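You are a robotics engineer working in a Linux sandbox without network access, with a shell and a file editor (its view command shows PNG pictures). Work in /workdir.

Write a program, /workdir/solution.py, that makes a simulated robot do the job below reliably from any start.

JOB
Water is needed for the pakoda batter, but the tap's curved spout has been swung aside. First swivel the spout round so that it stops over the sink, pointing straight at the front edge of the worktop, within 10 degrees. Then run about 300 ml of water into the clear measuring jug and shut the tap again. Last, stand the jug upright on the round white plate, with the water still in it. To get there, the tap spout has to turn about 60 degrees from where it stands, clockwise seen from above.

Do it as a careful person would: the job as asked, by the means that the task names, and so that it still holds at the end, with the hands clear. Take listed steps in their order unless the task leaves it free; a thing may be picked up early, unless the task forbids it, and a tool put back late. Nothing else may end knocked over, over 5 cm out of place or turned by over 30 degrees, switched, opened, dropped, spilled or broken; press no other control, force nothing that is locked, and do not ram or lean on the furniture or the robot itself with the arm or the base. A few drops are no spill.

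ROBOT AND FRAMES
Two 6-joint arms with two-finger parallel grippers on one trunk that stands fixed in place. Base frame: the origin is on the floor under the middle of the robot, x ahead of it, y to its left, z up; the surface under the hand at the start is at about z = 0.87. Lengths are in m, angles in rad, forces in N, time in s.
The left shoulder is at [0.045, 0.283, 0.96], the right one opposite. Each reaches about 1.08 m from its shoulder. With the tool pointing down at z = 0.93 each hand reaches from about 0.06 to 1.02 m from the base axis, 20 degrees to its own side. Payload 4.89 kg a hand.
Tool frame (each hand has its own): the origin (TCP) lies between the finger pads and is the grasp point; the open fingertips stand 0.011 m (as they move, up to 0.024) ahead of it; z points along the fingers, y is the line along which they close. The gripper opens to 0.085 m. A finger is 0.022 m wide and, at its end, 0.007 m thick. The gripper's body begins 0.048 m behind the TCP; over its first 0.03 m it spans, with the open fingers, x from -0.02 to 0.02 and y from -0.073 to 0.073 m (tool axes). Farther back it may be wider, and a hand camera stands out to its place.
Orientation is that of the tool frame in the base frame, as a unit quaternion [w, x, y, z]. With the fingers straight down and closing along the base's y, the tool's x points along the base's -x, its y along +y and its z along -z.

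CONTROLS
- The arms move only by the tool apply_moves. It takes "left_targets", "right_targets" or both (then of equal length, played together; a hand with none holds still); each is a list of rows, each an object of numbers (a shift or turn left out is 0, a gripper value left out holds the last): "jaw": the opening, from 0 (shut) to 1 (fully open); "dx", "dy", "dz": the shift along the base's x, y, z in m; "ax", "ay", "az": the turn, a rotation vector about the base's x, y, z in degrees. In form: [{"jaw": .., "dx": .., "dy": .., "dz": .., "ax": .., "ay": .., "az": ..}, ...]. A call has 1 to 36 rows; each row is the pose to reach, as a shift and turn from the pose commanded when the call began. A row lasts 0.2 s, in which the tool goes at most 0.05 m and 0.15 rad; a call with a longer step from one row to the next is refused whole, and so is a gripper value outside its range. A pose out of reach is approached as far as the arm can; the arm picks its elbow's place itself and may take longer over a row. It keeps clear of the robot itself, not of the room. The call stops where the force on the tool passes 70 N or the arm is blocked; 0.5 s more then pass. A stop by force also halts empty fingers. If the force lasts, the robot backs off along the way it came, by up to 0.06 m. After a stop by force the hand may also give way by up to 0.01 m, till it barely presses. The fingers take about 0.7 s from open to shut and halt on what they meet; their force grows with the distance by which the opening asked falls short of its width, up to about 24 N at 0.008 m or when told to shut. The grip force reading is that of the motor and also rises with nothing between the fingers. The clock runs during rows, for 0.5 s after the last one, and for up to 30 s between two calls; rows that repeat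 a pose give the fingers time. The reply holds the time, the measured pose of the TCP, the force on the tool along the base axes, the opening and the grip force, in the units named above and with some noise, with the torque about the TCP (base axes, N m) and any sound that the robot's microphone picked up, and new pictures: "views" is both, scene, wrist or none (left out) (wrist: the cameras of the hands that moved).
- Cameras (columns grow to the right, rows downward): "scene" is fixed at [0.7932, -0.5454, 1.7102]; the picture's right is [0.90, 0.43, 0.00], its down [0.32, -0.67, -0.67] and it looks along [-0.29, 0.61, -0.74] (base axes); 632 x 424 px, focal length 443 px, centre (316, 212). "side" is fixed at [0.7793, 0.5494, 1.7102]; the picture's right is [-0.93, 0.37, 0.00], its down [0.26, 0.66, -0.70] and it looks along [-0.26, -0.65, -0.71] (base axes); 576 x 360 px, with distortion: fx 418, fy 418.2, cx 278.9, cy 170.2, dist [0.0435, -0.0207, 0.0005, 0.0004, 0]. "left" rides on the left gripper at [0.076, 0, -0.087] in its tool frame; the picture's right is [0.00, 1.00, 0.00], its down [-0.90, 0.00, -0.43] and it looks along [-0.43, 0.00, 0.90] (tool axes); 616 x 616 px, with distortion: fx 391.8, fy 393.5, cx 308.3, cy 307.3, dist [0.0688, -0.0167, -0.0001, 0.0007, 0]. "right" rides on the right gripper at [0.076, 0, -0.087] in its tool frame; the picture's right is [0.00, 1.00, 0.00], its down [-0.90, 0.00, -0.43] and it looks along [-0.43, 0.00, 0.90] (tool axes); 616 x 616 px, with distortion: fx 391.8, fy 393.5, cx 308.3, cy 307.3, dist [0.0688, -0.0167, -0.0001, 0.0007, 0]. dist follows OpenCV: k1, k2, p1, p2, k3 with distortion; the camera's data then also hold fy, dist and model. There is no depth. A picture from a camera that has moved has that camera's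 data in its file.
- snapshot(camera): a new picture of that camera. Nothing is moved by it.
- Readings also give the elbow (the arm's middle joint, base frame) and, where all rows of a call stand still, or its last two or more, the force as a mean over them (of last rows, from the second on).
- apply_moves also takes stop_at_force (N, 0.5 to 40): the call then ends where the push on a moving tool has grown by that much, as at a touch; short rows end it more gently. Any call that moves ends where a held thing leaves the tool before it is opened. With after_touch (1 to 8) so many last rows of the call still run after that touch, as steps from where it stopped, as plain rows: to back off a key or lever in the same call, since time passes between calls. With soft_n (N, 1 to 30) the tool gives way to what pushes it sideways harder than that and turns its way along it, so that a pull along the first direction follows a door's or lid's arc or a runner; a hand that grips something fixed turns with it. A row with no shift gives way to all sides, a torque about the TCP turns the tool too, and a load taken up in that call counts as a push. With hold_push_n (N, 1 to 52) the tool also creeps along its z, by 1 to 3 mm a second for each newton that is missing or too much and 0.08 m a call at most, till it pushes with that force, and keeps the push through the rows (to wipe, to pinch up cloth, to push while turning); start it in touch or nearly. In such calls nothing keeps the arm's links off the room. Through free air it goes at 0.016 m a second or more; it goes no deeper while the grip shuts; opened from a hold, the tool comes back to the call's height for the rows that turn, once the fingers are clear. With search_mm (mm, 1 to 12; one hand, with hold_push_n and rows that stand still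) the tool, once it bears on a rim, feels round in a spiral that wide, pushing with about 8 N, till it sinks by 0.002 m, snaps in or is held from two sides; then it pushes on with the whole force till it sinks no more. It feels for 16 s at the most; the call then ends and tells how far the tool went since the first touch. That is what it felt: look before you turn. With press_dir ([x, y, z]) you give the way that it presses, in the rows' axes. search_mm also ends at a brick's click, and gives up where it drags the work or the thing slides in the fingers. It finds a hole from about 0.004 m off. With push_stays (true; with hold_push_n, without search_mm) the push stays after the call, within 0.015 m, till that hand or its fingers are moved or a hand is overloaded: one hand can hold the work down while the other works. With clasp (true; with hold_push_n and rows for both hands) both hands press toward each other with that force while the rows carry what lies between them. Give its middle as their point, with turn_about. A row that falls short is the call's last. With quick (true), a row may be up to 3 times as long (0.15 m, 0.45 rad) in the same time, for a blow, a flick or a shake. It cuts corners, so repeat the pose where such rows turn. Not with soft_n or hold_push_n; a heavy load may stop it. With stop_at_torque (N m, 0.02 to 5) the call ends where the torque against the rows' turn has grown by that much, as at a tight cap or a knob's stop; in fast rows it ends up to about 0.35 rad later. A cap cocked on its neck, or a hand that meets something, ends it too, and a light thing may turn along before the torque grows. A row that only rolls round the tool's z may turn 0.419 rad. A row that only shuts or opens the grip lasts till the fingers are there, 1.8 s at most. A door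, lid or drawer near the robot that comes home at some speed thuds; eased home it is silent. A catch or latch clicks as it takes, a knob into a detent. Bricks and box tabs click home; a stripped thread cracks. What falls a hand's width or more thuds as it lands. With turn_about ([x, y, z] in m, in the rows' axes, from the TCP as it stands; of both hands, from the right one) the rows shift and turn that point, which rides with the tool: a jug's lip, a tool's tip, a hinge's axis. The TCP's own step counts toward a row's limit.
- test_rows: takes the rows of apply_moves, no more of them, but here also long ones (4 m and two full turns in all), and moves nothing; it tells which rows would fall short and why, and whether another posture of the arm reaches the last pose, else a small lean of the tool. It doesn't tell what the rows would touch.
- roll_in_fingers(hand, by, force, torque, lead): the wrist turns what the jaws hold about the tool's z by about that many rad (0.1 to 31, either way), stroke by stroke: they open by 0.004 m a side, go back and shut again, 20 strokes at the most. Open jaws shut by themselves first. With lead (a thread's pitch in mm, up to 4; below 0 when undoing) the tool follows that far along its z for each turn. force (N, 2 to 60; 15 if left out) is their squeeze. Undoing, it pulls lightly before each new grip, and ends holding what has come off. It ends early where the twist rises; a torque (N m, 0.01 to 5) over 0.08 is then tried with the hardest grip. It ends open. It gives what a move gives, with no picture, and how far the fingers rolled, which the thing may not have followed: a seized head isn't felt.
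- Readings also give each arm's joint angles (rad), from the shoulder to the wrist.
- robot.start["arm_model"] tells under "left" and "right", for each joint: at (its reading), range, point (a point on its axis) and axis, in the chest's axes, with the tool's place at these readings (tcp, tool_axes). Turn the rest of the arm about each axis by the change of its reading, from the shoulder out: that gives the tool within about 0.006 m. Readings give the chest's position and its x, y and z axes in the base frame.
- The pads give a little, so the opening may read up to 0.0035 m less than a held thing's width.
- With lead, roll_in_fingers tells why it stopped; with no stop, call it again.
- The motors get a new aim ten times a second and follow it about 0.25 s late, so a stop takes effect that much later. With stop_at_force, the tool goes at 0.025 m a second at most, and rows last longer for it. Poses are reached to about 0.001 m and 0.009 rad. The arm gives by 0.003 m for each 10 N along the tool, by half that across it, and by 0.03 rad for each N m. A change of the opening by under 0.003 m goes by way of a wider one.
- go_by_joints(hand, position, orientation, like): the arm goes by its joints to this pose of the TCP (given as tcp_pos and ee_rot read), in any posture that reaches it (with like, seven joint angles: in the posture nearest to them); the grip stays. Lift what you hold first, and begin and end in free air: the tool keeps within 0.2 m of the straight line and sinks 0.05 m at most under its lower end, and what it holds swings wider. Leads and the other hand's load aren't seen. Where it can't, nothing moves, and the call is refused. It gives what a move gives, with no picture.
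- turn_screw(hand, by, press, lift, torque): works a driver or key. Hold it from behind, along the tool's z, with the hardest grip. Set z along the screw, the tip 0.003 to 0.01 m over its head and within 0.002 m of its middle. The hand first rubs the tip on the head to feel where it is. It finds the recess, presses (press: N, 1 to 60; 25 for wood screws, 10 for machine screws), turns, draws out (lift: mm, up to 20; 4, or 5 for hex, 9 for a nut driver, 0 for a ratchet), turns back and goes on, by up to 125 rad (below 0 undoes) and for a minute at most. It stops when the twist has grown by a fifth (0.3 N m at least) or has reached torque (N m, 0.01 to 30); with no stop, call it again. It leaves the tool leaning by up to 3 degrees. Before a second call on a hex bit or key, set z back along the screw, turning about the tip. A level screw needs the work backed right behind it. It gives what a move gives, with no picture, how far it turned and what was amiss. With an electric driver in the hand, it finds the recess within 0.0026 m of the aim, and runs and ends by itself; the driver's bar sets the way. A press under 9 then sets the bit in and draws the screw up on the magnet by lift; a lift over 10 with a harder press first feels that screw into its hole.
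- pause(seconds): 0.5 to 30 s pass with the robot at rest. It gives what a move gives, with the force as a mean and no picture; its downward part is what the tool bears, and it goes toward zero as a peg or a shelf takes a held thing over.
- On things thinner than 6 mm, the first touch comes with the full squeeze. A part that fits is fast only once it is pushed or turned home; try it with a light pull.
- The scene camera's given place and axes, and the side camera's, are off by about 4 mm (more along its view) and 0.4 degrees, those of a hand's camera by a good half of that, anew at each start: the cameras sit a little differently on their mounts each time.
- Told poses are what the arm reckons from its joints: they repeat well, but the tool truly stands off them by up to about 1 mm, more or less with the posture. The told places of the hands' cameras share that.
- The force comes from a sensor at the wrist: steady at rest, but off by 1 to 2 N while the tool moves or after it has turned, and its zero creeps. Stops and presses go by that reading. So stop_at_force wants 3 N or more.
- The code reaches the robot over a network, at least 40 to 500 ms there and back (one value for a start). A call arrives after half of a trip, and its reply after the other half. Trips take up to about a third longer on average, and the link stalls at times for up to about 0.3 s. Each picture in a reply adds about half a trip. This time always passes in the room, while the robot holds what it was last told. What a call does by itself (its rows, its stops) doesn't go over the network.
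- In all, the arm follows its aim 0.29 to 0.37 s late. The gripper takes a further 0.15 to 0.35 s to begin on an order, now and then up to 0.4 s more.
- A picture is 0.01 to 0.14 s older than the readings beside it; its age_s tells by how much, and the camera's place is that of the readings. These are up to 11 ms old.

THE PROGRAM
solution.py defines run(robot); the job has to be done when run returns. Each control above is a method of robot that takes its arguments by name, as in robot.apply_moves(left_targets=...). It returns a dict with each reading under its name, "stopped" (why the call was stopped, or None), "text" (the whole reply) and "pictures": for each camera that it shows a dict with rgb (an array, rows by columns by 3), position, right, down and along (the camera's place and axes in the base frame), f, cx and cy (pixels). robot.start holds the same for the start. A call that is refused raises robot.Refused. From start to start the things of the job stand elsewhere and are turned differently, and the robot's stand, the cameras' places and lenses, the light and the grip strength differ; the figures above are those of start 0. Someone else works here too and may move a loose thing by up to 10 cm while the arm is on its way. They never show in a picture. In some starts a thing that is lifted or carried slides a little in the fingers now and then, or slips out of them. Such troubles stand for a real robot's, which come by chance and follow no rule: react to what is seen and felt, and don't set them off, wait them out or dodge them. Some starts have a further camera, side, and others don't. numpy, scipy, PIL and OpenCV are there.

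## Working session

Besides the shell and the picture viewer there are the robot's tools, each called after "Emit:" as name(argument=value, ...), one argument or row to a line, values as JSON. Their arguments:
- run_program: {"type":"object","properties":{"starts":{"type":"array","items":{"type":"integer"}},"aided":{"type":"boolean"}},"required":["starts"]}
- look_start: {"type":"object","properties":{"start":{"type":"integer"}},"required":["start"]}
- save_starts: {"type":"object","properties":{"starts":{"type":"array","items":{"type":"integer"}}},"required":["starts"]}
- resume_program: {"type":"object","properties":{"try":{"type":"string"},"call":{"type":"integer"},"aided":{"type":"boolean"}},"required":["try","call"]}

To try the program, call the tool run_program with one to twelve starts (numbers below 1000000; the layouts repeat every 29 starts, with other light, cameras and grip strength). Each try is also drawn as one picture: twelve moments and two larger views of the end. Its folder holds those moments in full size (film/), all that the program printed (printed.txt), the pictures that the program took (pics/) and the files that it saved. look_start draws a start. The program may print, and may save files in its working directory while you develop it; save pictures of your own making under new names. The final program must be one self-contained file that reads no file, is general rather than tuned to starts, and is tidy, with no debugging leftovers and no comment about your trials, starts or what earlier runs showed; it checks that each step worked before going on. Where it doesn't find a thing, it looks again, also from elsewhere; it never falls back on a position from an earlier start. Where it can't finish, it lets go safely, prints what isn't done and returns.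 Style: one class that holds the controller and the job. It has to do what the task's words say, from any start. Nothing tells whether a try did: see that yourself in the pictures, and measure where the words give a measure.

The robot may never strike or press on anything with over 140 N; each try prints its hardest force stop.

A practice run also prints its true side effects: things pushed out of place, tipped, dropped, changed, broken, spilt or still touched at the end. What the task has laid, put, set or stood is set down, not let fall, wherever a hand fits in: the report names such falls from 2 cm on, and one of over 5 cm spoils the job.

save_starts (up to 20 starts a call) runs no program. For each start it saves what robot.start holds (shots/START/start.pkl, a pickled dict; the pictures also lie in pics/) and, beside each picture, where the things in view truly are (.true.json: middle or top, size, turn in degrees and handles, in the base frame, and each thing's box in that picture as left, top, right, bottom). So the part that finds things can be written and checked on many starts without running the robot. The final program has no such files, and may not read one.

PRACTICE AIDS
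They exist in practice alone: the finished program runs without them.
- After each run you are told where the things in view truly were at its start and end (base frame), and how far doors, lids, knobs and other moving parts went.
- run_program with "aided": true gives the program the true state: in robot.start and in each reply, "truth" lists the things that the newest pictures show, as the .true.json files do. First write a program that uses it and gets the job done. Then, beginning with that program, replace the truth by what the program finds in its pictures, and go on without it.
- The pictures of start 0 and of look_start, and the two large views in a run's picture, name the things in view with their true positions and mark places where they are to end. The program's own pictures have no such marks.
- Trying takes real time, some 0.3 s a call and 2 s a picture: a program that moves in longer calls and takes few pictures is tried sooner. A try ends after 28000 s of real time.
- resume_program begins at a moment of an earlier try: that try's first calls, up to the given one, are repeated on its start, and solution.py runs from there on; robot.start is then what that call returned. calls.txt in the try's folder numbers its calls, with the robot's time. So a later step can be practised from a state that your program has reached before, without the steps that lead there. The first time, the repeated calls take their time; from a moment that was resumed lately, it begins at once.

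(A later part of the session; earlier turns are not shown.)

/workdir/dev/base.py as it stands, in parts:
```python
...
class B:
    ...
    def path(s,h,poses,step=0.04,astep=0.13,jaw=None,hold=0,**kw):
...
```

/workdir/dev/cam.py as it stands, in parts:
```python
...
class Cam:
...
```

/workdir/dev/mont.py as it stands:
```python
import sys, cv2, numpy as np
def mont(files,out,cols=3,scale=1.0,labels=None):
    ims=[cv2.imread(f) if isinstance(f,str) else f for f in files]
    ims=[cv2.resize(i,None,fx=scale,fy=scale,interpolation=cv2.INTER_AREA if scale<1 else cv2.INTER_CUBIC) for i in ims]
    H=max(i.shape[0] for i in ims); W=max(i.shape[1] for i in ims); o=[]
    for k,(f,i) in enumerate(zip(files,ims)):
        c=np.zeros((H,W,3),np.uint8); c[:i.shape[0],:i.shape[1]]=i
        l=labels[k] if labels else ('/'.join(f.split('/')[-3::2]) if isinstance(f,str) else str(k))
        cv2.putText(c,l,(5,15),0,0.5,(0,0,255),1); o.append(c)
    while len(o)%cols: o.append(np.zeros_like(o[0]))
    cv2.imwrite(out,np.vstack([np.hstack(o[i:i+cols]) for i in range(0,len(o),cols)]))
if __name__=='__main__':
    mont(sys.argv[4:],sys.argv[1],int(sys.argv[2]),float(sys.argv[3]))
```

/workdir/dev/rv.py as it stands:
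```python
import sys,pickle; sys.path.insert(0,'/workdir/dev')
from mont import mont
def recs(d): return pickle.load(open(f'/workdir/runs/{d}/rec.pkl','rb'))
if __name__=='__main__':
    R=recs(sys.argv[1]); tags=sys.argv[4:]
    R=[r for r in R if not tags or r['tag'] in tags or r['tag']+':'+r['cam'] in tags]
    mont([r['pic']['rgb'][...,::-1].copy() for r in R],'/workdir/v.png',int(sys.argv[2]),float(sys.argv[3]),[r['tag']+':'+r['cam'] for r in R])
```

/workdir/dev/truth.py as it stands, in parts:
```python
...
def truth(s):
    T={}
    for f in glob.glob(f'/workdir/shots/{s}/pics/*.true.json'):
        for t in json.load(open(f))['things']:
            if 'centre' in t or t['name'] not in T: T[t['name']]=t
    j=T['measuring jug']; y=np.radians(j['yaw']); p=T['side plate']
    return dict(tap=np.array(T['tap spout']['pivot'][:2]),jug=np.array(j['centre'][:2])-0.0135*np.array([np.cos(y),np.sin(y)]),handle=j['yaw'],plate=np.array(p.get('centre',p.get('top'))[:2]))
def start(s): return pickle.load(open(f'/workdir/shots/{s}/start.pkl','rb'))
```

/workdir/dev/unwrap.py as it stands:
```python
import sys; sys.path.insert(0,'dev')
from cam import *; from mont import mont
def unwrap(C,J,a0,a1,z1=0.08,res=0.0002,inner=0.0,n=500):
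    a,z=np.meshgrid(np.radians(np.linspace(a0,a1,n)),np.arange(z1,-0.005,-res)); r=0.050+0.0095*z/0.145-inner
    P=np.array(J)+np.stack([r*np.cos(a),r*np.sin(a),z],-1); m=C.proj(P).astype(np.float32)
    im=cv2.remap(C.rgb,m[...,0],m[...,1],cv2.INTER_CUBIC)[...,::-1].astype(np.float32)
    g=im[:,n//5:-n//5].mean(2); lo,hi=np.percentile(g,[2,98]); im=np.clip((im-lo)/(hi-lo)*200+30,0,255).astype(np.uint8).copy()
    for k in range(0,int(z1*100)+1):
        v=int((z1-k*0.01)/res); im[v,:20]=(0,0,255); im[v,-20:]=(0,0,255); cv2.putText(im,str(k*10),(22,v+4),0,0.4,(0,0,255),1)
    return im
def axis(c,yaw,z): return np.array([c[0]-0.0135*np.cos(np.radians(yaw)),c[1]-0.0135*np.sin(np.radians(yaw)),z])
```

View /workdir/v.png

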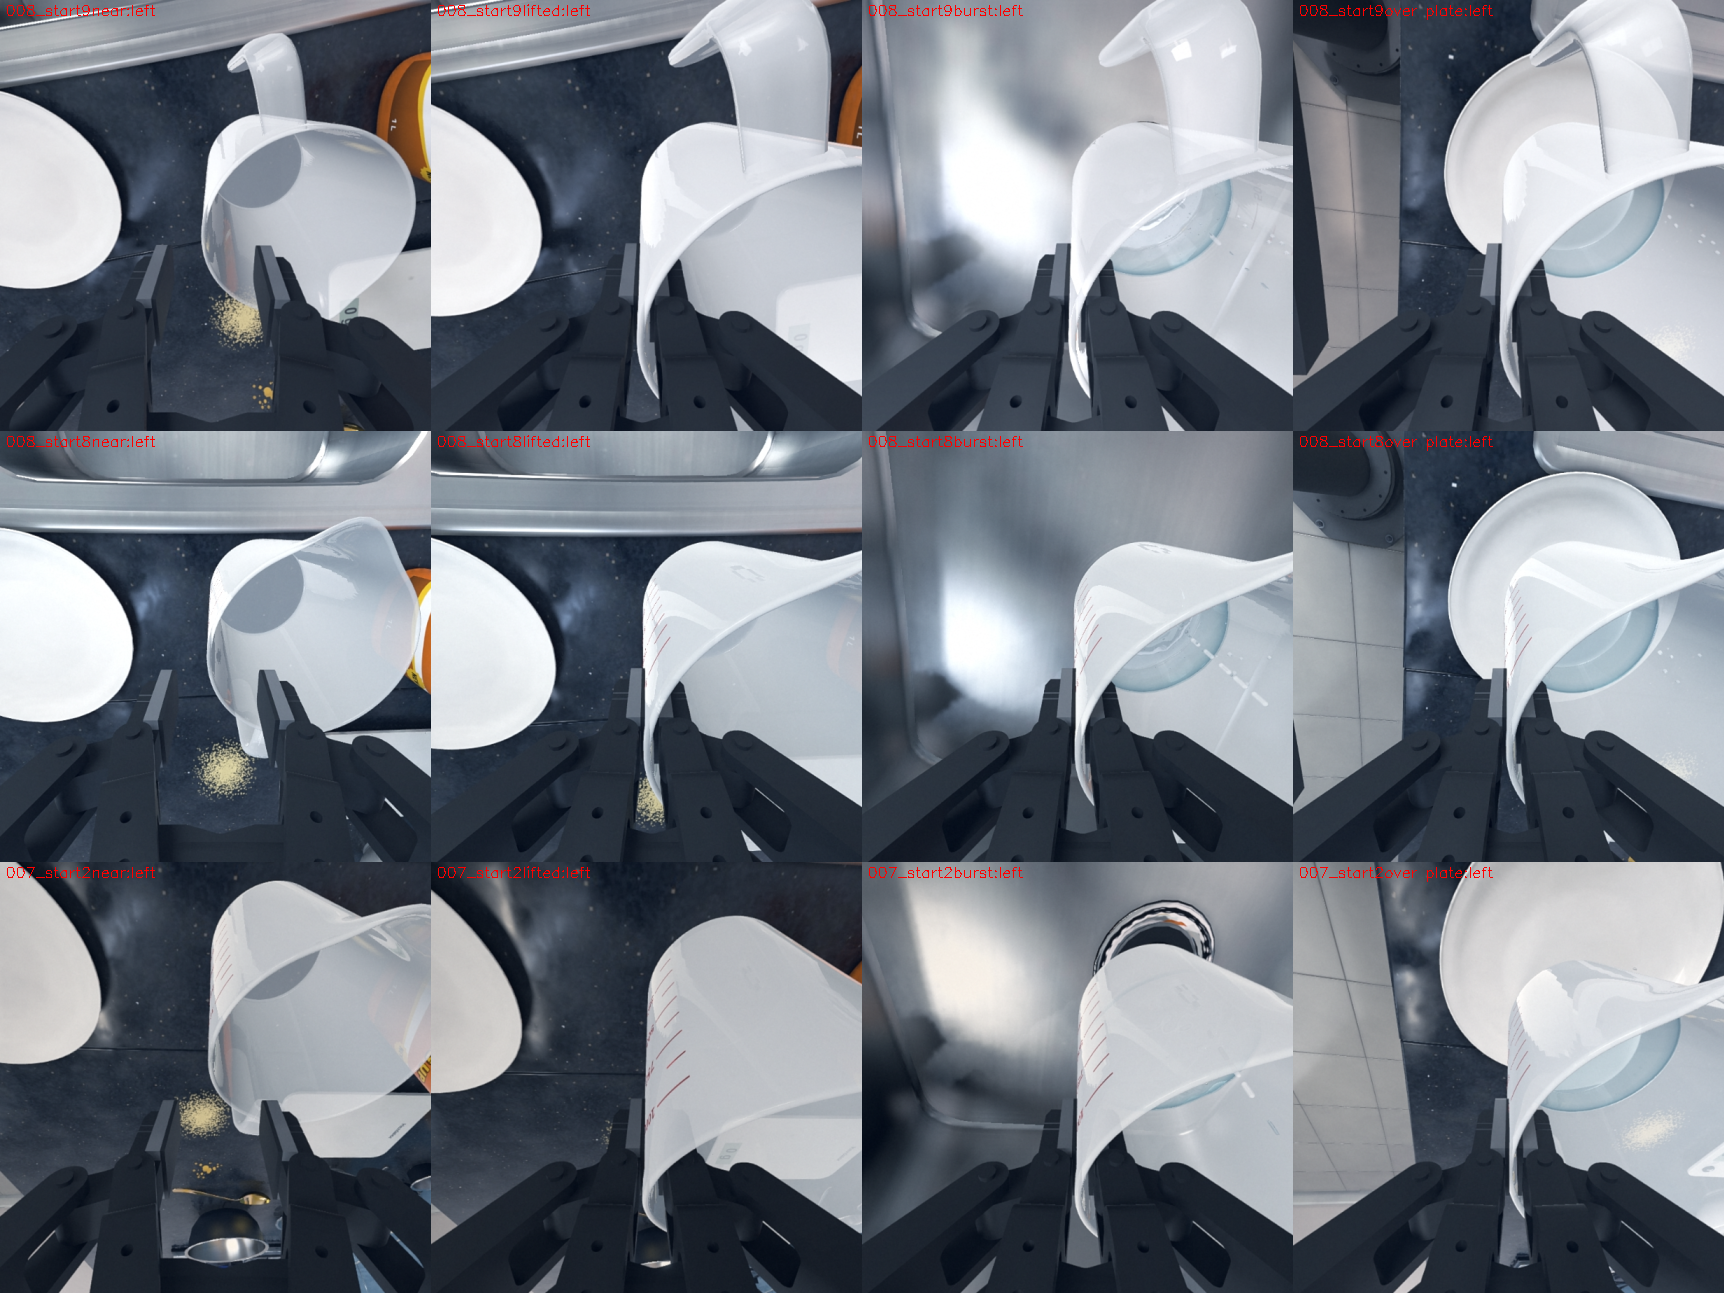

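```bash
cd /workdir && cat > /tmp/a.py <<'E'
import sys; sys.path.insert(0,'dev')
from rv import *
import numpy as np, glob
from unwrap import *
ims=[];L=[]
for d in ['007_start2','007_start6']+['008_start%d'%i for i in (1,3,4,5,7,8,9,10)]:
    R=recs(d)
    o=[]
    for r in R:
        if r['tag'] in('empty','burst'):
            l=r['last']; o.append((l['time_s'],l['left_mean force'][2],l['left_ft_torque']))
    print(d,o)
    r=R[-1]; t=[t for t in r['truth'] if t['name']=='measuring jug'][0]
    J=axis(t['centre'],t['yaw'],t['foot_top_z'][0]); C=Cam(r['pic']); a=np.degrees(np.arctan2(*(C.o-J)[1::-1]))
    ims.append(unwrap(C,J,a-70,a+70,n=300)); L.append(d+' t%d'%t['tilt'])
print([r for r in R if r['tag']=='burst'][0]['last']['text'])
print([k for k in R[5]['last']])
mont(ims,'v.png',5,1,L)
E
python3 /tmp/a.py; grep -h BURST runs/008*/printed.txt; head -c 1500 runs/008_start3/calls.txt
```

```text
007_start2 [(62.0, -0.8, [0.1, 0.11, 0.01]), (70.1, -2.77, [0.13, 0.27, -0.02]), (77.6, -4.58, [0.18, 0.5, -0.03])]
007_start6 [(56.5, -1.94, [0.25, -0.13, -0.11]), (63.6, -4.15, [0.37, -0.22, -0.11]), (70.1, -5.3, [0.4, -0.02, -0.09])]
008_start1 [(71.4, -5.63, [0.19, 0.2, -0.05]), (80.2, -7.5, [0.31, 0.28, -0.06]), (88.4, -8.65, [0.45, 0.34, -0.04])]
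008_start3 [(53.9, -1.34, [0.21, 0.11, -0.03]), (61.5, -3.17, [0.22, 0.2, -0.04]), (68.6, -4.49, [0.24, 0.2, -0.03])]
008_start4 [(58.4, -0.43, [-0.17, -0.25, -0.01]), (66.2, -2.51, [0.0, -0.2, -0.01]), (73.4, -3.88, [-0.07, -0.13, -0.01])]
008_start5 [(70.7, -2.56, [0.0, -0.2, -0.12]), (79.3, -4.11, [-0.01, -0.11, -0.1]), (87.2, -5.69, [0.04, -0.07, -0.13])]
008_start7 [(58.2, -1.31, [-0.07, 0.05, 0.02]), (66.1, -2.87, [0.03, 0.16, 0.02]), (73.2, -4.4, [0.06, 0.27, 0.01])]
008_start8 [(72.3, -1.04, [-0.3, 0.56, 0.07]), (81.2, -2.63, [-0.3, 0.65, 0.07]), (89.5, -3.84, [-0.37, 0.74, 0.07])]
008_start9 [(65.0, -1.4, [-0.05, -0.44, -0.12]), (73.5, -3.54, [-0.1, -0.4, -0.12]), (81.4, -5.12, [-0.12, -0.27, -0.1])]
008_start10 [(56.6, -1.93, [-0.08, 0.05, 0.01]), (64.4, -3.73, [-0.2, 0.15, -0.03]), (71.6, -5.37, [-0.17, 0.22, 0.0])]
time_s: 64.4
left_tcp_pos: [0.6417, 0.1414, 0.8496]
left_ee_rot: [0.154, 0.638, 0.75, -0.086]
left_ft_force: [-0.2, 1.5, -3.7]
left_mean force: [-0.21, 1.45, -3.73]
left_ft_torque: [-0.2, 0.15, -0.03]
left_gripper_width: 0.0052
left_finger_force: 29.0
left_joint angles: [0.117, 0.48, 0.0, 1.876, 2.524, 1.257, -1.265]
left_elbow: [0.2541, 0.3899, 1.3368]
right_tcp_pos: [0.905, 0.085, 1.0115]
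right_ee_rot: [0.479, -0.241, 0.831, 0.147]
right_ft_force: [-3.5, 3.3, 0.9]
right_mean force: [-3.68, 3.14, 0.88]
right_ft_torque: [-0.01, 0.09, -0.01]
right_gripper_width: 0.0191
right_finger_force: 2.8
right_joint angles: [0.354, 0.974, 0.0, 1.0, 3.011, 1.375, -0.098]
right_elbow: [0.387, -0.292, 1.1991]
chest position: [0.0001, 0.0003, 0.96]
chest axes: [[1.0, 0.0, 0.0], [0.0, 1.0, -0.0001], [0.0, 0.0001, 1.0]]
['stopped', 'text', 'time_s', 'left_tcp_pos', 'left_ee_rot', 'left_ft_force', 'left_ft_torque', 'left_gripper_width', 'left_finger_force', 'left_joint angles', 'left_elbow', 'right_tcp_pos', 'right_ee_rot', 'right_ft_force', 'right_ft_torque', 'right_gripper_width', 'right_finger_force', 'right_joint angles', 'right_elbow', "right joints allow a turn about the tool's z of", 'chest position', 'chest axes']
BURST 14 6.9 weight 191 [-5.31  6.    2.98] 2.9
BURST 11 6.3 weight 308 [-5.47  6.24  3.38] 3.2
BURST 14 6.1 weight 183 [-5.3 -0.4  0.6] 2.5
BURST 11 5.5 weight 351 [-5.67  0.1   0.59] 2.7
BURST 14 6.1 weight 187 [-2.53 -0.57  0.47] 2.8
BURST 11 5.5 weight 321 [-2.95 -0.64  0.63] 2.7
BURST 14 6.2 weight 212 [-5.53  3.09 -1.23] 2.7
BURST 11 5.6 weight 352 [-5.62  2.27 -0.98] 2.1
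BURST 14 6.7 weight 158 [-2.99  9.58 -1.29] 2.0
BURST 11 6.1 weight 319 [-2.36 10.54 -1.26] 2.1
BURST 14 6.3 weight 159 [-6.4   5.16  1.12] 2.5
BURST 11 5.5 weight 315 [-6.09  5.1   1.59] 2.2
BURST 14 7.0 weight 162 [-4.5   3.48  1.43] 2.8
BURST 11 6.3 weight 285 [-4.26  2.57  0.81] 2.8
BURST 14 6.7 weight 218 [-5.11  3.9  -3.86] 3.0
BURST 11 6.0 weight 379 [-4.9   3.65 -3.67] 3.0
1 2.2 s apply_moves
2 4.5 s apply_moves
3 4.6 s snapshot
4 4.7 s snapshot
5 8.1 s apply_moves
6 8.2 s snapshot
7 9.6 s apply_moves
8 11.8 s apply_moves
9 15.1 s apply_moves
10 16.7 s apply_moves
11 18.1 s apply_moves
12 18.1 s snapshot
13 18.2 s snapshot
14 22.4 s apply_moves
15 22.5 s snapshot
16 22.6 s snapshot
17 26.4 s apply_moves
18 26.5 s snapshot
19 28.7 s apply_moves
20 28.8 s snapshot
21 28.9 s snapshot
22 30.5 s apply_moves
23 30.6 s snapshot
24 32.2 s apply_moves
25 32.3 s snapshot
26 34.3 s apply_moves
27 34.3 s snapshot
28 38.1 s apply_moves
29 38.2 s snapshot
30 41.6 s apply_moves
31 41.7 s snapshot
32 41.8 s snapshot
33 46.2 s apply_moves
34 46.3 s snapshot
35 47.5 s apply_moves
36 47.5 s snapshot
37 48.8 s apply_moves
38 50.5 s apply_moves
39 52.3 s apply_moves
40 53.9 s pause
41 54.0 s snapshot
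42 60.0 s apply_moves
43 61.5 s pause
44 61.6 s snapshot
45 67.0 s apply_moves
46 68.6 s pause
47 68.7 s snapshot
48 69.7 s apply_moves
49 71.2 s apply_moves
50 72.6 s apply_moves
51 72.7 s snapshot
52 77.2 s apply_moves
53 81.8 s apply_moves
54 81.8 s snapshot
55 81.9 s snapshot
56 86.2 s apply_moves
57 86.2 s snapshot
58 86.3 s snapshot
59 86.4 s snapshot
60 88.8 s apply_moves
61 88.9 s snapshot
62 90.5 s apply_moves
63 92.0 s apply_moves
64 92.1 s snapshot
65 92.2 s snapshot
66 94.2 s apply_moves
67 96.4 s apply_moves
68 96.5 s snapshot
```

View /workdir/v.png

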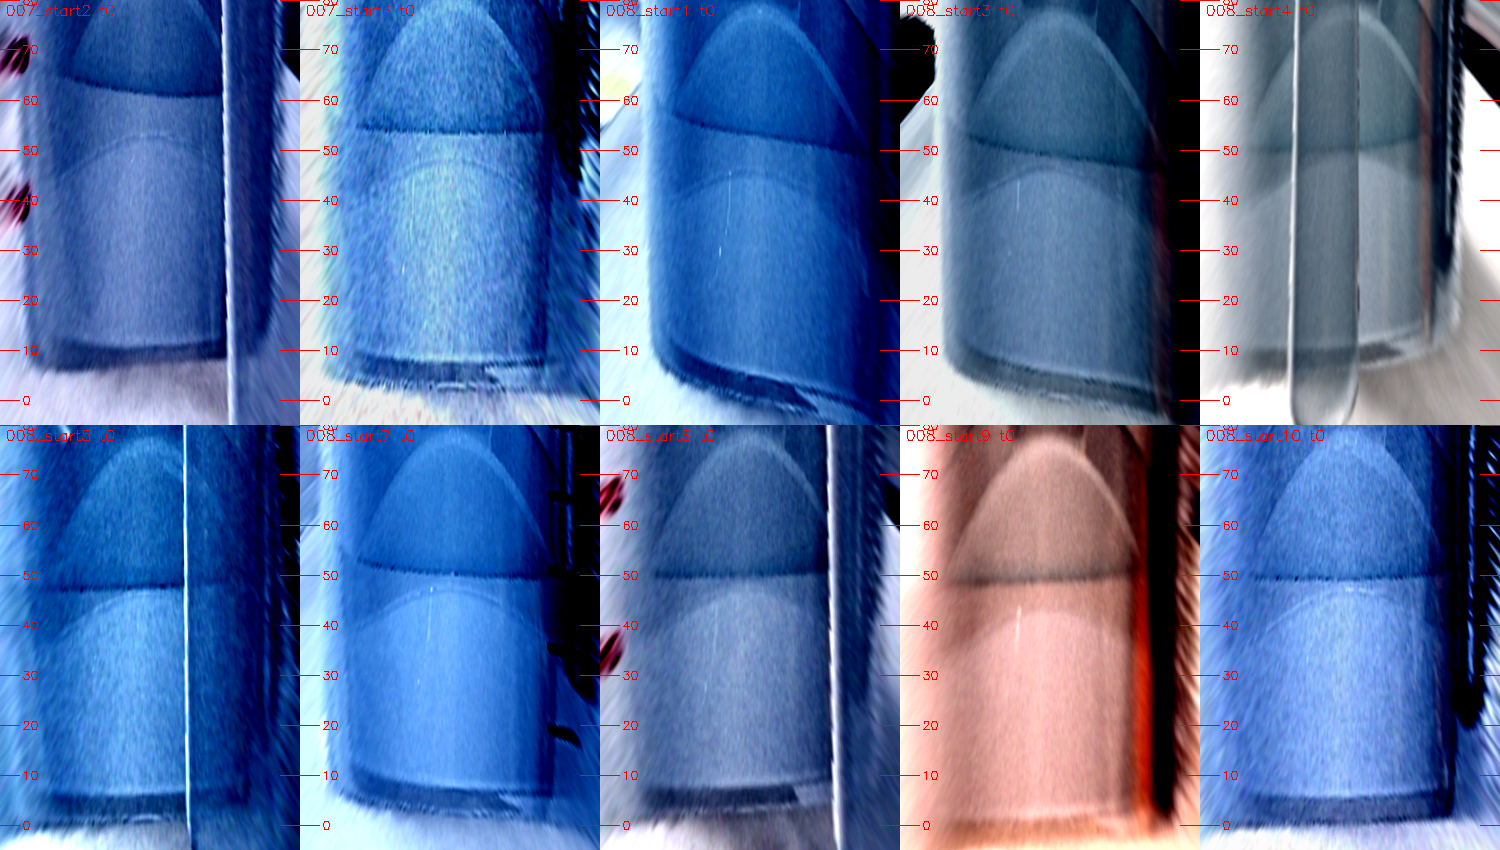

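```bash
cd /workdir && cat > dev/vis.py <<'E'
from types import SimpleNamespace

import cv2
import numpy as np
from scipy.spatial.transform import Rotation

UP = np.array([0.0, 0.0, 1.0])
WORKTOP_Z = 0.87

# Sink unit, in the tap's frame: origin on the worktop under the spout's pivot, x toward the wall.
SPOUT_REACH = 0.19
SPOUT_BEND_Z = 0.253
SPOUT_OUTLET_Z = 0.204
PIPE_RADIUS = 0.011
LEVER_HUB = np.array([0.0, -0.0585, 0.052])
LEVER_PIN = np.array([[0.0, 0.0, 0.014], [0.0, -0.008, 0.104]])
SINK_FLOOR_Z = -0.175

# Jug, in its own frame: origin in the middle of its foot, x toward the handle.
JUG_HEIGHT = 0.145
JUG_FOOT_RADIUS = 0.050
JUG_RIM_RADIUS = 0.060

PLATE_RADIUS = 0.10
PLATE_RIM_Z = 0.020
PLATE_FLAT_Z = 0.006


def unit(vector):
    vector = np.asarray(vector, float)
    return vector / (np.linalg.norm(vector, axis=-1, keepdims=True) + 1e-12)


def turn(axis, degrees):
    """Rotation matrix (or a stack of them) about the x, y or z axis."""
    degrees = np.asarray(degrees, float)
    return Rotation.from_rotvec(degrees[..., None] * np.eye(3)["xyz".index(axis)], degrees=True).as_matrix()


def wrap(degrees):
    return (degrees + 180.0) % 360.0 - 180.0


# ---------------------------------------------------------------- pictures

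def make_view(picture):
    """Camera model of a picture, with its thin edges as weighted double-angle vectors."""
    rgb = np.asarray(picture["rgb"], np.float32)
    smooth = cv2.GaussianBlur(rgb, (0, 0), 1.1) * (230.0 / max(np.percentile(rgb, 97), 60.0))
    gx = cv2.Sobel(smooth, cv2.CV_32F, 1, 0) / 8
    gy = cv2.Sobel(smooth, cv2.CV_32F, 0, 1) / 8
    cos2, sin2 = (gx * gx - gy * gy).mean(2), 2 * (gx * gy).mean(2)
    power = np.hypot(cos2, sin2)
    normal = 0.5 * np.arctan2(sin2, cos2)
    rows, cols = np.indices(power.shape, dtype=np.float32)
    ridge = np.ones(power.shape, bool)
    for side in (1, -1):
        ridge &= power >= cv2.remap(power, cols + side * np.cos(normal), rows + side * np.sin(normal),
                                    cv2.INTER_LINEAR, borderMode=cv2.BORDER_REPLICATE)
    weight = ridge / (power + 2.5 ** 2)
    return SimpleNamespace(
        rgb=rgb, edges=np.dstack([cos2 * weight, sin2 * weight]).astype(np.float32), blurred={},
        eye=np.array(picture["position"], float),
        axes=np.array([picture["right"], picture["down"], picture["along"]], float),
        focal=np.array([picture["f"], picture.get("fy", picture["f"])], float),
        centre=np.array([picture["cx"], picture["cy"]], float),
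        dist=np.array(picture.get("dist", np.zeros(5)), float))


def project(view, points):
    """Pixels of base-frame points; points outside the lens's field land far off the picture."""
    local = (points - view.eye) @ view.axes.T
    depth = np.maximum(local[..., 2], 1e-3)
    x, y = local[..., 0] / depth, local[..., 1] / depth
    r2 = np.minimum(x * x + y * y, 2.5)
    k1, k2, p1, p2, k3 = view.dist
    gain = 1 + r2 * (k1 + r2 * (k2 + r2 * k3))
    u = x * gain + 2 * p1 * x * y + p2 * (r2 + 2 * x * x)
    v = y * gain + 2 * p2 * x * y + p1 * (r2 + 2 * y * y)
    return np.where((r2 < 2.5)[..., None], np.stack([u, v], -1) * view.focal + view.centre, -1e3)


def sample(image, pixels):
    """Bilinear look-up at a 2-D array of pixels; zero outside the image."""
    return cv2.remap(image, np.clip(pixels, -1e3, 1e4).astype(np.float32), None, cv2.INTER_LINEAR)


def edge_match(view, points, tangents, blur):
    """How well each outline point lies on an edge of its own direction (about -1 to 1)."""
    if blur not in view.blurred:
        view.blurred[blur] = cv2.GaussianBlur(view.edges, (0, 0), blur) * (blur * np.sqrt(2 * np.pi))
    pixels = project(view, points)
    along = unit(project(view, points + 0.001 * tangents) - pixels)
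    found = sample(view.blurred[blur], pixels)
    tx, ty = along[..., 0], along[..., 1]
    return np.clip(found[..., 0] * (ty * ty - tx * tx) - 2 * found[..., 1] * tx * ty, -0.3, 1.1)


# ---------------------------------------------------------------- outlines
# An outline maps eye positions (n, 3), in the thing's frame, to a list of (points, tangents).

def curve(points):
    points = np.asarray(points, float)
    return points, unit(np.gradient(points, axis=-2))


def ring(radius, height, start=0.0, end=360.0, count=48):
    angle = np.radians(np.linspace(start, end, count, endpoint=False))
    return curve(np.stack([radius * np.cos(angle), radius * np.sin(angle), height + 0 * angle], -1))


def box_edges(x0, x1, y0, y1, height, inset, count=14):
    along_x, along_y = np.linspace(x0 + inset, x1 - inset, count), np.linspace(y0 + inset, y1 - inset, count)
    return ([curve([[x, y, height] for x in along_x]) for y in (y0, y1)]
            + [curve([[x, y, height] for y in along_y]) for x in (x0, x1)])


def tube(eyes, centres, radius):
    """Both silhouettes of a tube; radius may be three half-axes."""
    centres, tangents = curve(centres)
    across = unit(np.cross(tangents, centres - eyes[:, None]))
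    offset = across * np.linalg.norm(across * radius, axis=-1, keepdims=True)
    return [(centres + offset, tangents), (centres - offset, tangents)]


def sink_outline(eyes):
    return (box_edges(-0.460, 0.042, -0.266, 0.266, 0.002, 0.03)
            + box_edges(-0.422, -0.058, -0.228, 0.228, 0.004, 0.05)
            + tube(eyes, np.linspace([0, 0, 0.10], [0, 0, SPOUT_BEND_Z], 12), PIPE_RADIUS))


def spout_outline(eyes):
    angle = np.radians(np.linspace(25, 180, 22))
    bend = SPOUT_REACH / 2
    arc = np.stack([bend * (np.cos(angle) - 1), 0 * angle, SPOUT_BEND_Z + bend * np.sin(angle)], -1)
    drop = np.linspace([-SPOUT_REACH, 0, SPOUT_BEND_Z - 0.01], [-SPOUT_REACH, 0, SPOUT_OUTLET_Z + 0.005], 4)
    return tube(eyes, np.vstack([arc, drop]), PIPE_RADIUS)


def lever_outline(eyes):
    return tube(eyes, np.linspace(*LEVER_PIN, 20), 0.0055)


def plate_outline(eyes):
    return [ring(PLATE_RADIUS, PLATE_RIM_Z - 0.001)]


def jug_radius(height):
    return JUG_FOOT_RADIUS + (JUG_RIM_RADIUS - 0.001 - JUG_FOOT_RADIUS) * height / JUG_HEIGHT


def jug_wall(eyes):
    """The two side silhouettes and the near half of the foot."""
    bearing = np.arctan2(eyes[:, 1], eyes[:, 0])[:, None]
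    spread = np.arccos(np.clip(jug_radius(eyes[:, 2]) / np.hypot(eyes[:, 0], eyes[:, 1]), -1, 0.95))[:, None]
    heights = np.linspace(0.008, 0.12, 12)[None]
    parts = [(bearing + side * spread + 0 * heights, heights) for side in (1, -1)]
    parts.append((bearing + spread * np.linspace(-1, 1, 16), np.full((1, 16), 0.001)))
    return [curve(np.stack([jug_radius(z) * np.cos(a), jug_radius(z) * np.sin(a), z + 0 * a], -1)) for a, z in parts]


def jug_body_outline(eyes):
    return jug_wall(eyes) + [ring(JUG_RIM_RADIUS, JUG_HEIGHT, count=36)]


def jug_rim(count=48):
    angle = np.linspace(0, 360, count, endpoint=False)
    lip = np.clip(1 - np.abs(angle - 180) / 35, 0, 1)
    return ring(JUG_RIM_RADIUS + 0.011 * np.sin(lip * np.pi / 2) ** 2, JUG_HEIGHT, count=count)


def jug_outline(eyes):
    handle = [[0.066, 0, 0.131], [0.074, 0, 0.131], [0.082, 0, 0.129], [0.089, 0, 0.124], [0.093, 0, 0.116]]
    handle += [[0.0935, 0, z] for z in np.linspace(0.106, 0.032, 9)]
    return jug_wall(eyes) + [jug_rim()] + tube(eyes, handle, np.array([0.0065, 0.0115, 0.0055]))


# ---------------------------------------------------------------- fitting

def placed(outline, view, positions, rotations):
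    """Base-frame points and tangents of an outline for a stack of poses."""
    parts = outline(np.einsum("nji,nj->ni", rotations, view.eye - positions))
    points, tangents = (
        np.concatenate([np.broadcast_to(part[k], (len(positions),) + part[0].shape[-2:]) for part in parts], 1)
        @ rotations.transpose(0, 2, 1) for k in (0, 1))
    return points + positions[:, None], tangents


def match(views, outline, positions, rotations, tolerance):
    """Mean edge match of each pose in each view (views, poses), forgiving about `tolerance` metres."""
    scores = []
    for view in views:
        distance = max(np.linalg.norm(positions.mean(0) - view.eye), 0.15)
        wanted = tolerance * view.focal[0] / distance
        blur = min((1.2, 2.0, 3.2, 5.0, 8.0, 13.0), key=lambda b: abs(np.log(b / wanted)))
        scores.append(edge_match(view, *placed(outline, view, positions, rotations), blur).mean(1))
    return np.array(scores)


def fit(views, outline, pose_of, candidates, spread, tolerance, keep=1, cost=None):
    """Best parameters of an outline: the best few candidates are refined from coarse to fine.

    pose_of maps parameters (n, k) to positions and rotations. Returns the parameters and the
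    match in each view.
    """
    def score(parameters, tol):
        total = match(views, outline, *pose_of(parameters), tol).mean(0)
        return total if cost is None else total - cost(parameters)

    candidates, spread = np.atleast_2d(np.asarray(candidates, float)), np.asarray(spread, float)
    ranks = np.concatenate([score(block, tolerance) for block in np.array_split(candidates, 1 + len(candidates) // 1500)])
    steps = np.random.default_rng(0).normal(size=(30 * len(spread), len(spread)))
    steps = np.vstack([0 * spread, steps, -steps])
    results = []
    for _ in range(keep):
        if not np.isfinite(ranks.max()):
            break
        best = candidates[ranks.argmax()]
        ranks[(np.abs(candidates - best) <= 2.5 * spread).all(1)] = -np.inf
        for scale in (1.0, 0.7, 0.5, 0.35, 0.25, 0.17, 0.11, 0.07):
            trials = best + scale * spread * steps
            scores = score(trials, max(tolerance * scale, 0.001))
            best = trials[np.argsort(-scores)[:3]].mean(0)
        results.append((score(best[None], 0.0015)[0], best))
    best = max(results, key=lambda result: result[0])[1]
    return best, match(views, outline, *pose_of(best[None]), 0.0015)[:, 0]


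def grid(*axes):
    return np.stack(np.meshgrid(*axes, indexing="ij"), -1).reshape(-1, len(axes))


def standing_at(height):
    """pose_of for parameters (x, y) or (x, y, yaw) of a thing that stands at this height."""
    def pose_of(parameters):
        yaw = parameters[:, 2] if parameters.shape[1] > 2 else np.zeros(len(parameters))
        return np.column_stack([parameters[:, :2], np.full(len(parameters), height)]), turn("z", yaw)
    return pose_of
E
cat > dev/dv.py <<'E'
import sys; sys.path.insert(0,'/workdir/dev')
from vis import *; from truth import truth,start; from rv import recs; from mont import mont
import time
np.set_printoptions(precision=3,suppress=True,linewidth=200)
def draw(view,items,scale=1,crop=None):
    im=cv2.resize(view.rgb[...,::-1].astype(np.uint8),None,fx=scale,fy=scale,interpolation=cv2.INTER_CUBIC); allp=[]
    for outline,p,R in items:
        P,_=placed(outline,view,np.array(p,float).reshape(1,3),np.array(R).reshape(1,3,3)); px=(project(view,P)[0]+0.5)*scale-0.5; allp.append(px)
        for u,v in px: cv2.circle(im,(int(round(u)),int(round(v))),1,(0,0,255),-1)
    if crop:
        px=np.vstack(allp); px=px[(px>0).all(1)&(px<im.shape[1]).all(1)]; c=((px.min(0)+px.max(0))/2).astype(int); c=np.clip(c,crop//2,np.array(im.shape[1::-1])-crop//2)
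        im=im[c[1]-crop//2:c[1]+crop//2,c[0]-crop//2:c[0]+crop//2]
    return im
RUNS=['007_start2','007_start6']+['008_start%d'%i for i in (1,3,4,5,7,8,9,10)]
def get(R,key,k=-1): return [r for r in R if r['tag']+':'+r['cam']==key][k]
def tj(r):
    t=[t for t in r['truth'] if t['name']=='measuring jug'][0]; y=np.radians(t['yaw'])
    return np.array([t['centre'][0]-0.0135*np.cos(y),t['centre'][1]-0.0135*np.sin(y),t['yaw'],t['foot_top_z'][0],t['tilt']])
E
cat > /tmp/a.py <<'E'
import sys; sys.path.insert(0,'dev')
from dv import *
for s in range(29):
    st=start(s); T=truth(s); V={k:make_view(p) for k,p in st['pictures'].items()}
    t0=time.time()
    p,sc=fit(list(V.values()),sink_outline,standing_at(0.87),grid(np.arange(0.7,1.12,0.015),np.arange(-0.1,0.5,0.015),[-8,-4,0,4,8]),[0.01,0.01,2],0.012,keep=3)
    print(s,list(V),(p[:2]-T['tap'])*1000,p[2].round(1),sc,round(time.time()-t0,1))
E
python3 /tmp/a.py
```

```text
0 ['scene', 'right', 'left', 'side'] [ 3.37  -1.622] 0.0 [0.473 0.142 0.386 0.453] 1.1
1 ['scene', 'right', 'left', 'side'] [ 2.041 -2.891] -0.1 [0.498 0.173 0.488 0.559] 1.0
2 ['scene', 'right', 'left', 'side'] [ 3.059 -2.451] -0.0 [0.388 0.282 0.151 0.538] 1.0
3 ['scene', 'right', 'left', 'side'] [ 4.946 -4.517] -0.4 [0.425 0.098 0.502 0.369] 1.0
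4 ['scene', 'right', 'left', 'side'] [ 5.266 -0.934] -0.5 [0.443 0.188 0.526 0.499] 1.0
5 ['scene', 'right', 'left', 'side'] [-0.819  1.58 ] 0.0 [0.542 0.176 0.304 0.53 ] 0.9
6 ['scene', 'right', 'left', 'side'] [0.992 0.781] 0.5 [0.354 0.221 0.468 0.501] 0.9
7 ['scene', 'right', 'left', 'side'] [ 2.795 -1.142] 0.2 [0.475 0.241 0.396 0.577] 1.0
8 ['scene', 'right', 'left', 'side'] [-3.375  0.56 ] 0.3 [0.414 0.285 0.5   0.266] 1.0
9 ['scene', 'right', 'left', 'side'] [ 0.505 -2.793] 0.2 [0.321 0.197 0.511 0.594] 1.1
10 ['scene', 'right', 'left', 'side'] [-2.394 -4.602] -0.2 [0.434 0.223 0.46  0.575] 1.0
11 ['scene', 'right', 'left', 'side'] [ 3.085 -3.115] -0.4 [0.398 0.149 0.459 0.406] 1.0
12 ['scene', 'right', 'left', 'side'] [-0.202 -0.386] 0.1 [0.259 0.219 0.524 0.538] 1.0
13 ['scene', 'right', 'left', 'side'] [ 2.413 -0.483] -0.1 [0.45  0.25  0.438 0.218] 1.0
14 ['scene', 'right', 'left', 'side'] [0.494 1.334] -0.2 [0.58  0.087 0.475 0.679] 0.9
15 ['scene', 'right', 'left', 'side'] [-2.672 -2.567] -0.3 [0.341 0.274 0.453 0.633] 0.8
16 ['scene', 'right', 'left', 'side'] [-0.258 -0.215] 0.1 [0.544 0.322 0.373 0.235] 0.8
17 ['scene', 'right', 'left', 'side'] [-0.877 -1.294] -0.4 [0.577 0.242 0.435 0.414] 0.8
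18 ['scene', 'right', 'left', 'side'] [-3.444  6.054] 1.0 [0.714 0.098 0.314 0.505] 0.8
19 ['scene', 'right', 'left', 'side'] [ 5.217 -7.803] -0.7 [0.514 0.138 0.397 0.468] 0.9
20 ['scene', 'right', 'left', 'side'] [ 0.042 -2.208] -0.1 [0.561 0.278 0.424 0.299] 0.9
21 ['scene', 'right', 'left', 'side'] [ 5.191 -1.316] -0.7 [0.498 0.133 0.355 0.523] 0.9
22 ['scene', 'right', 'left', 'side'] [ 0.451 -2.318] 0.1 [0.601 0.197 0.437 0.578] 0.9
23 ['scene', 'right', 'left', 'side'] [ 4.33  -3.976] -0.2 [0.66  0.164 0.567 0.288] 0.9
24 ['scene', 'right', 'left', 'side'] [1.246 1.16 ] -0.2 [0.602 0.166 0.401 0.536] 0.9
25 ['scene', 'right', 'left', 'side'] [ 0.201 -1.071] -0.0 [0.599 0.145 0.459 0.671] 0.9
26 ['scene', 'right', 'left', 'side'] [ 1.341 -1.47 ] -0.8 [0.289 0.185 0.339 0.651] 0.9
27 ['scene', 'right', 'left', 'side'] [ 2.086 -4.042] -0.4 [0.587 0.229 0.425 0.403] 0.8
28 ['scene', 'right', 'left', 'side'] [ 2.046 -2.938] -0.2 [0.522 0.23  0.478 0.506] 0.8
```

```bash
cd /workdir && cat > /tmp/a.py <<'E'
import sys; sys.path.insert(0,'dev')
from dv import *
ims=[]
for d in RUNS:
    R=recs(d); s=int(d.split('start')[1]); T=truth(s)
    L=make_view(get(R,'survey:left')['pic']); Rv=make_view(get(R,'survey:right')['pic'])
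    p,sc=fit([L],sink_outline,standing_at(0.87),[[*T['tap']+0.005,1]],[0.006,0.006,1],0.008)
    P=np.array([*p[:2],0.87])
    sp=lambda q:(P+np.column_stack([q[:,1:3],0*q[:,0]]),turn('z',q[:,0]))
    c=lambda q:((q[:,1:]/0.005)**2).sum(1)*0.02
    N=make_view(get(R,'spout near:right')['pic'])
    a,sa=fit([L,Rv],spout_outline,sp,grid(np.arange(-100,100,2),[0],[0]),[2,0.002,0.002],0.008,keep=2,cost=c)
    a1,sa1=fit([L,N],spout_outline,sp,grid(np.arange(-100,100,2),[0],[0]),[2,0.002,0.002],0.008,keep=2,cost=c)
    D=[make_view(get(R,'spout done:'+k)['pic']) for k in('left','right')]
    a2,sa2=fit(D,spout_outline,sp,grid(np.arange(-100,100,2),[0],[0]),[2,0.002,0.002],0.008,keep=2,cost=c)
    LV=[make_view(get(R,k)['pic']) for k in('lever far:right','lever near:right')]
    lp=lambda q:(P+LEVER_HUB+np.column_stack([q[:,:2],0*q[:,0]]),turn('y',0*q[:,0]))
    l,sl=fit(LV+[L],lever_outline,lp,grid(np.arange(-0.01,0.011,0.002),np.arange(-0.01,0.011,0.002)),[0.002,0.002],0.003)
    print(d,'sink',(p[:2]-T['tap'])*1000,p[2].round(1),sc,'spout',a*[1,1000,1000],sa,a1[0].round(1),sa1,a2[0].round(1),sa2,'lever',(l+p[:2]-T['tap'])*1000,sl)
    if s in(5,9):
        ims+=[draw(L,[(sink_outline,P,turn('z',p[2])),(spout_outline,*[x[0] for x in sp(a[None])]),(lever_outline,*[x[0] for x in lp(l[None])])]),draw(D[1],[(spout_outline,*[x[0] for x in sp(a2[None])])]),draw(LV[0],[(lever_outline,*[x[0] for x in lp(l[None])])])]
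mont(ims,'v.png',3,1)
E
python3 /tmp/a.py
```

```text
007_start2 sink [-2.846  6.595] 0.2 [0.567] spout [55.253 -0.722 -1.375] [0.689 0.157] 60.5 [0.671 0.498] 0.6 [0.65  0.381] lever [2.153 0.999] [0.775 0.918 0.502]
007_start6 sink [1.58  0.945] -0.0 [0.556] spout [52.736  2.807 -2.402] [0.591 0.691] 60.4 [0.651 0.485] -0.2 [0.531 0.555] lever [-1.189 -0.697] [0.689 0.951 0.422]
008_start1 sink [ 4.433 -2.596] -0.2 [0.561] spout [55.704 -0.164 -0.879] [0.616 0.298] 59.6 [0.689 0.49 ] 0.1 [0.626 0.501] lever [ 2.443 -5.387] [0.892 0.891 0.51 ]
008_start3 sink [ 3.312 -0.943] -0.5 [0.44] spout [59.939  0.435 -4.042] [0.542 0.469] 59.9 [0.528 0.524] 0.6 [0.449 0.419] lever [ 2.447 -1.587] [0.789 0.988 0.438]
008_start4 sink [ 5.57  -1.257] -0.7 [0.571] spout [56.245  0.121 -1.114] [0.663 0.179] 50.5 [0.637 0.522] 0.3 [0.558 0.497] lever [-0.838  0.949] [0.676 0.753 0.485]
008_start5 sink [ 1.324 -2.641] -0.7 [0.43] spout [52.651 -0.123  1.746] [0.431 0.382] 59.6 [0.447 0.51 ] -0.2 [0.425 0.502] lever [-2.531 -1.487] [0.745 0.847 0.481]
008_start7 sink [-0.142  3.094] -0.3 [0.45] spout [57.285 -1.47  -0.581] [0.459 0.41 ] 60.1 [0.505 0.52 ] -0.1 [0.458 0.515] lever [ 3.307 -1.607] [0.834 0.978 0.458]
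008_start8 sink [-1.164  0.463] -0.1 [0.602] spout [59.629 -0.918 -1.181] [0.781 0.416] 60.0 [0.778 0.593] 0.6 [0.654 0.628] lever [-2.186 -0.024] [0.729 0.897 0.406]
008_start9 sink [ 0.295 -3.702] -0.7 [0.542] spout [58.253  0.792 -2.668] [0.624 0.34 ] 50.1 [0.559 0.508] 0.4 [0.545 0.256] lever [-6.238 -1.723] [0.66  0.773 0.47 ]
008_start10 sink [-1.702 -2.772] -0.5 [0.536] spout [53.778  0.673 -1.81 ] [0.768 0.374] 59.8 [0.787 0.519] 0.4 [0.7   0.603] lever [-5.424 -4.242] [0.749 0.897 0.478]
```

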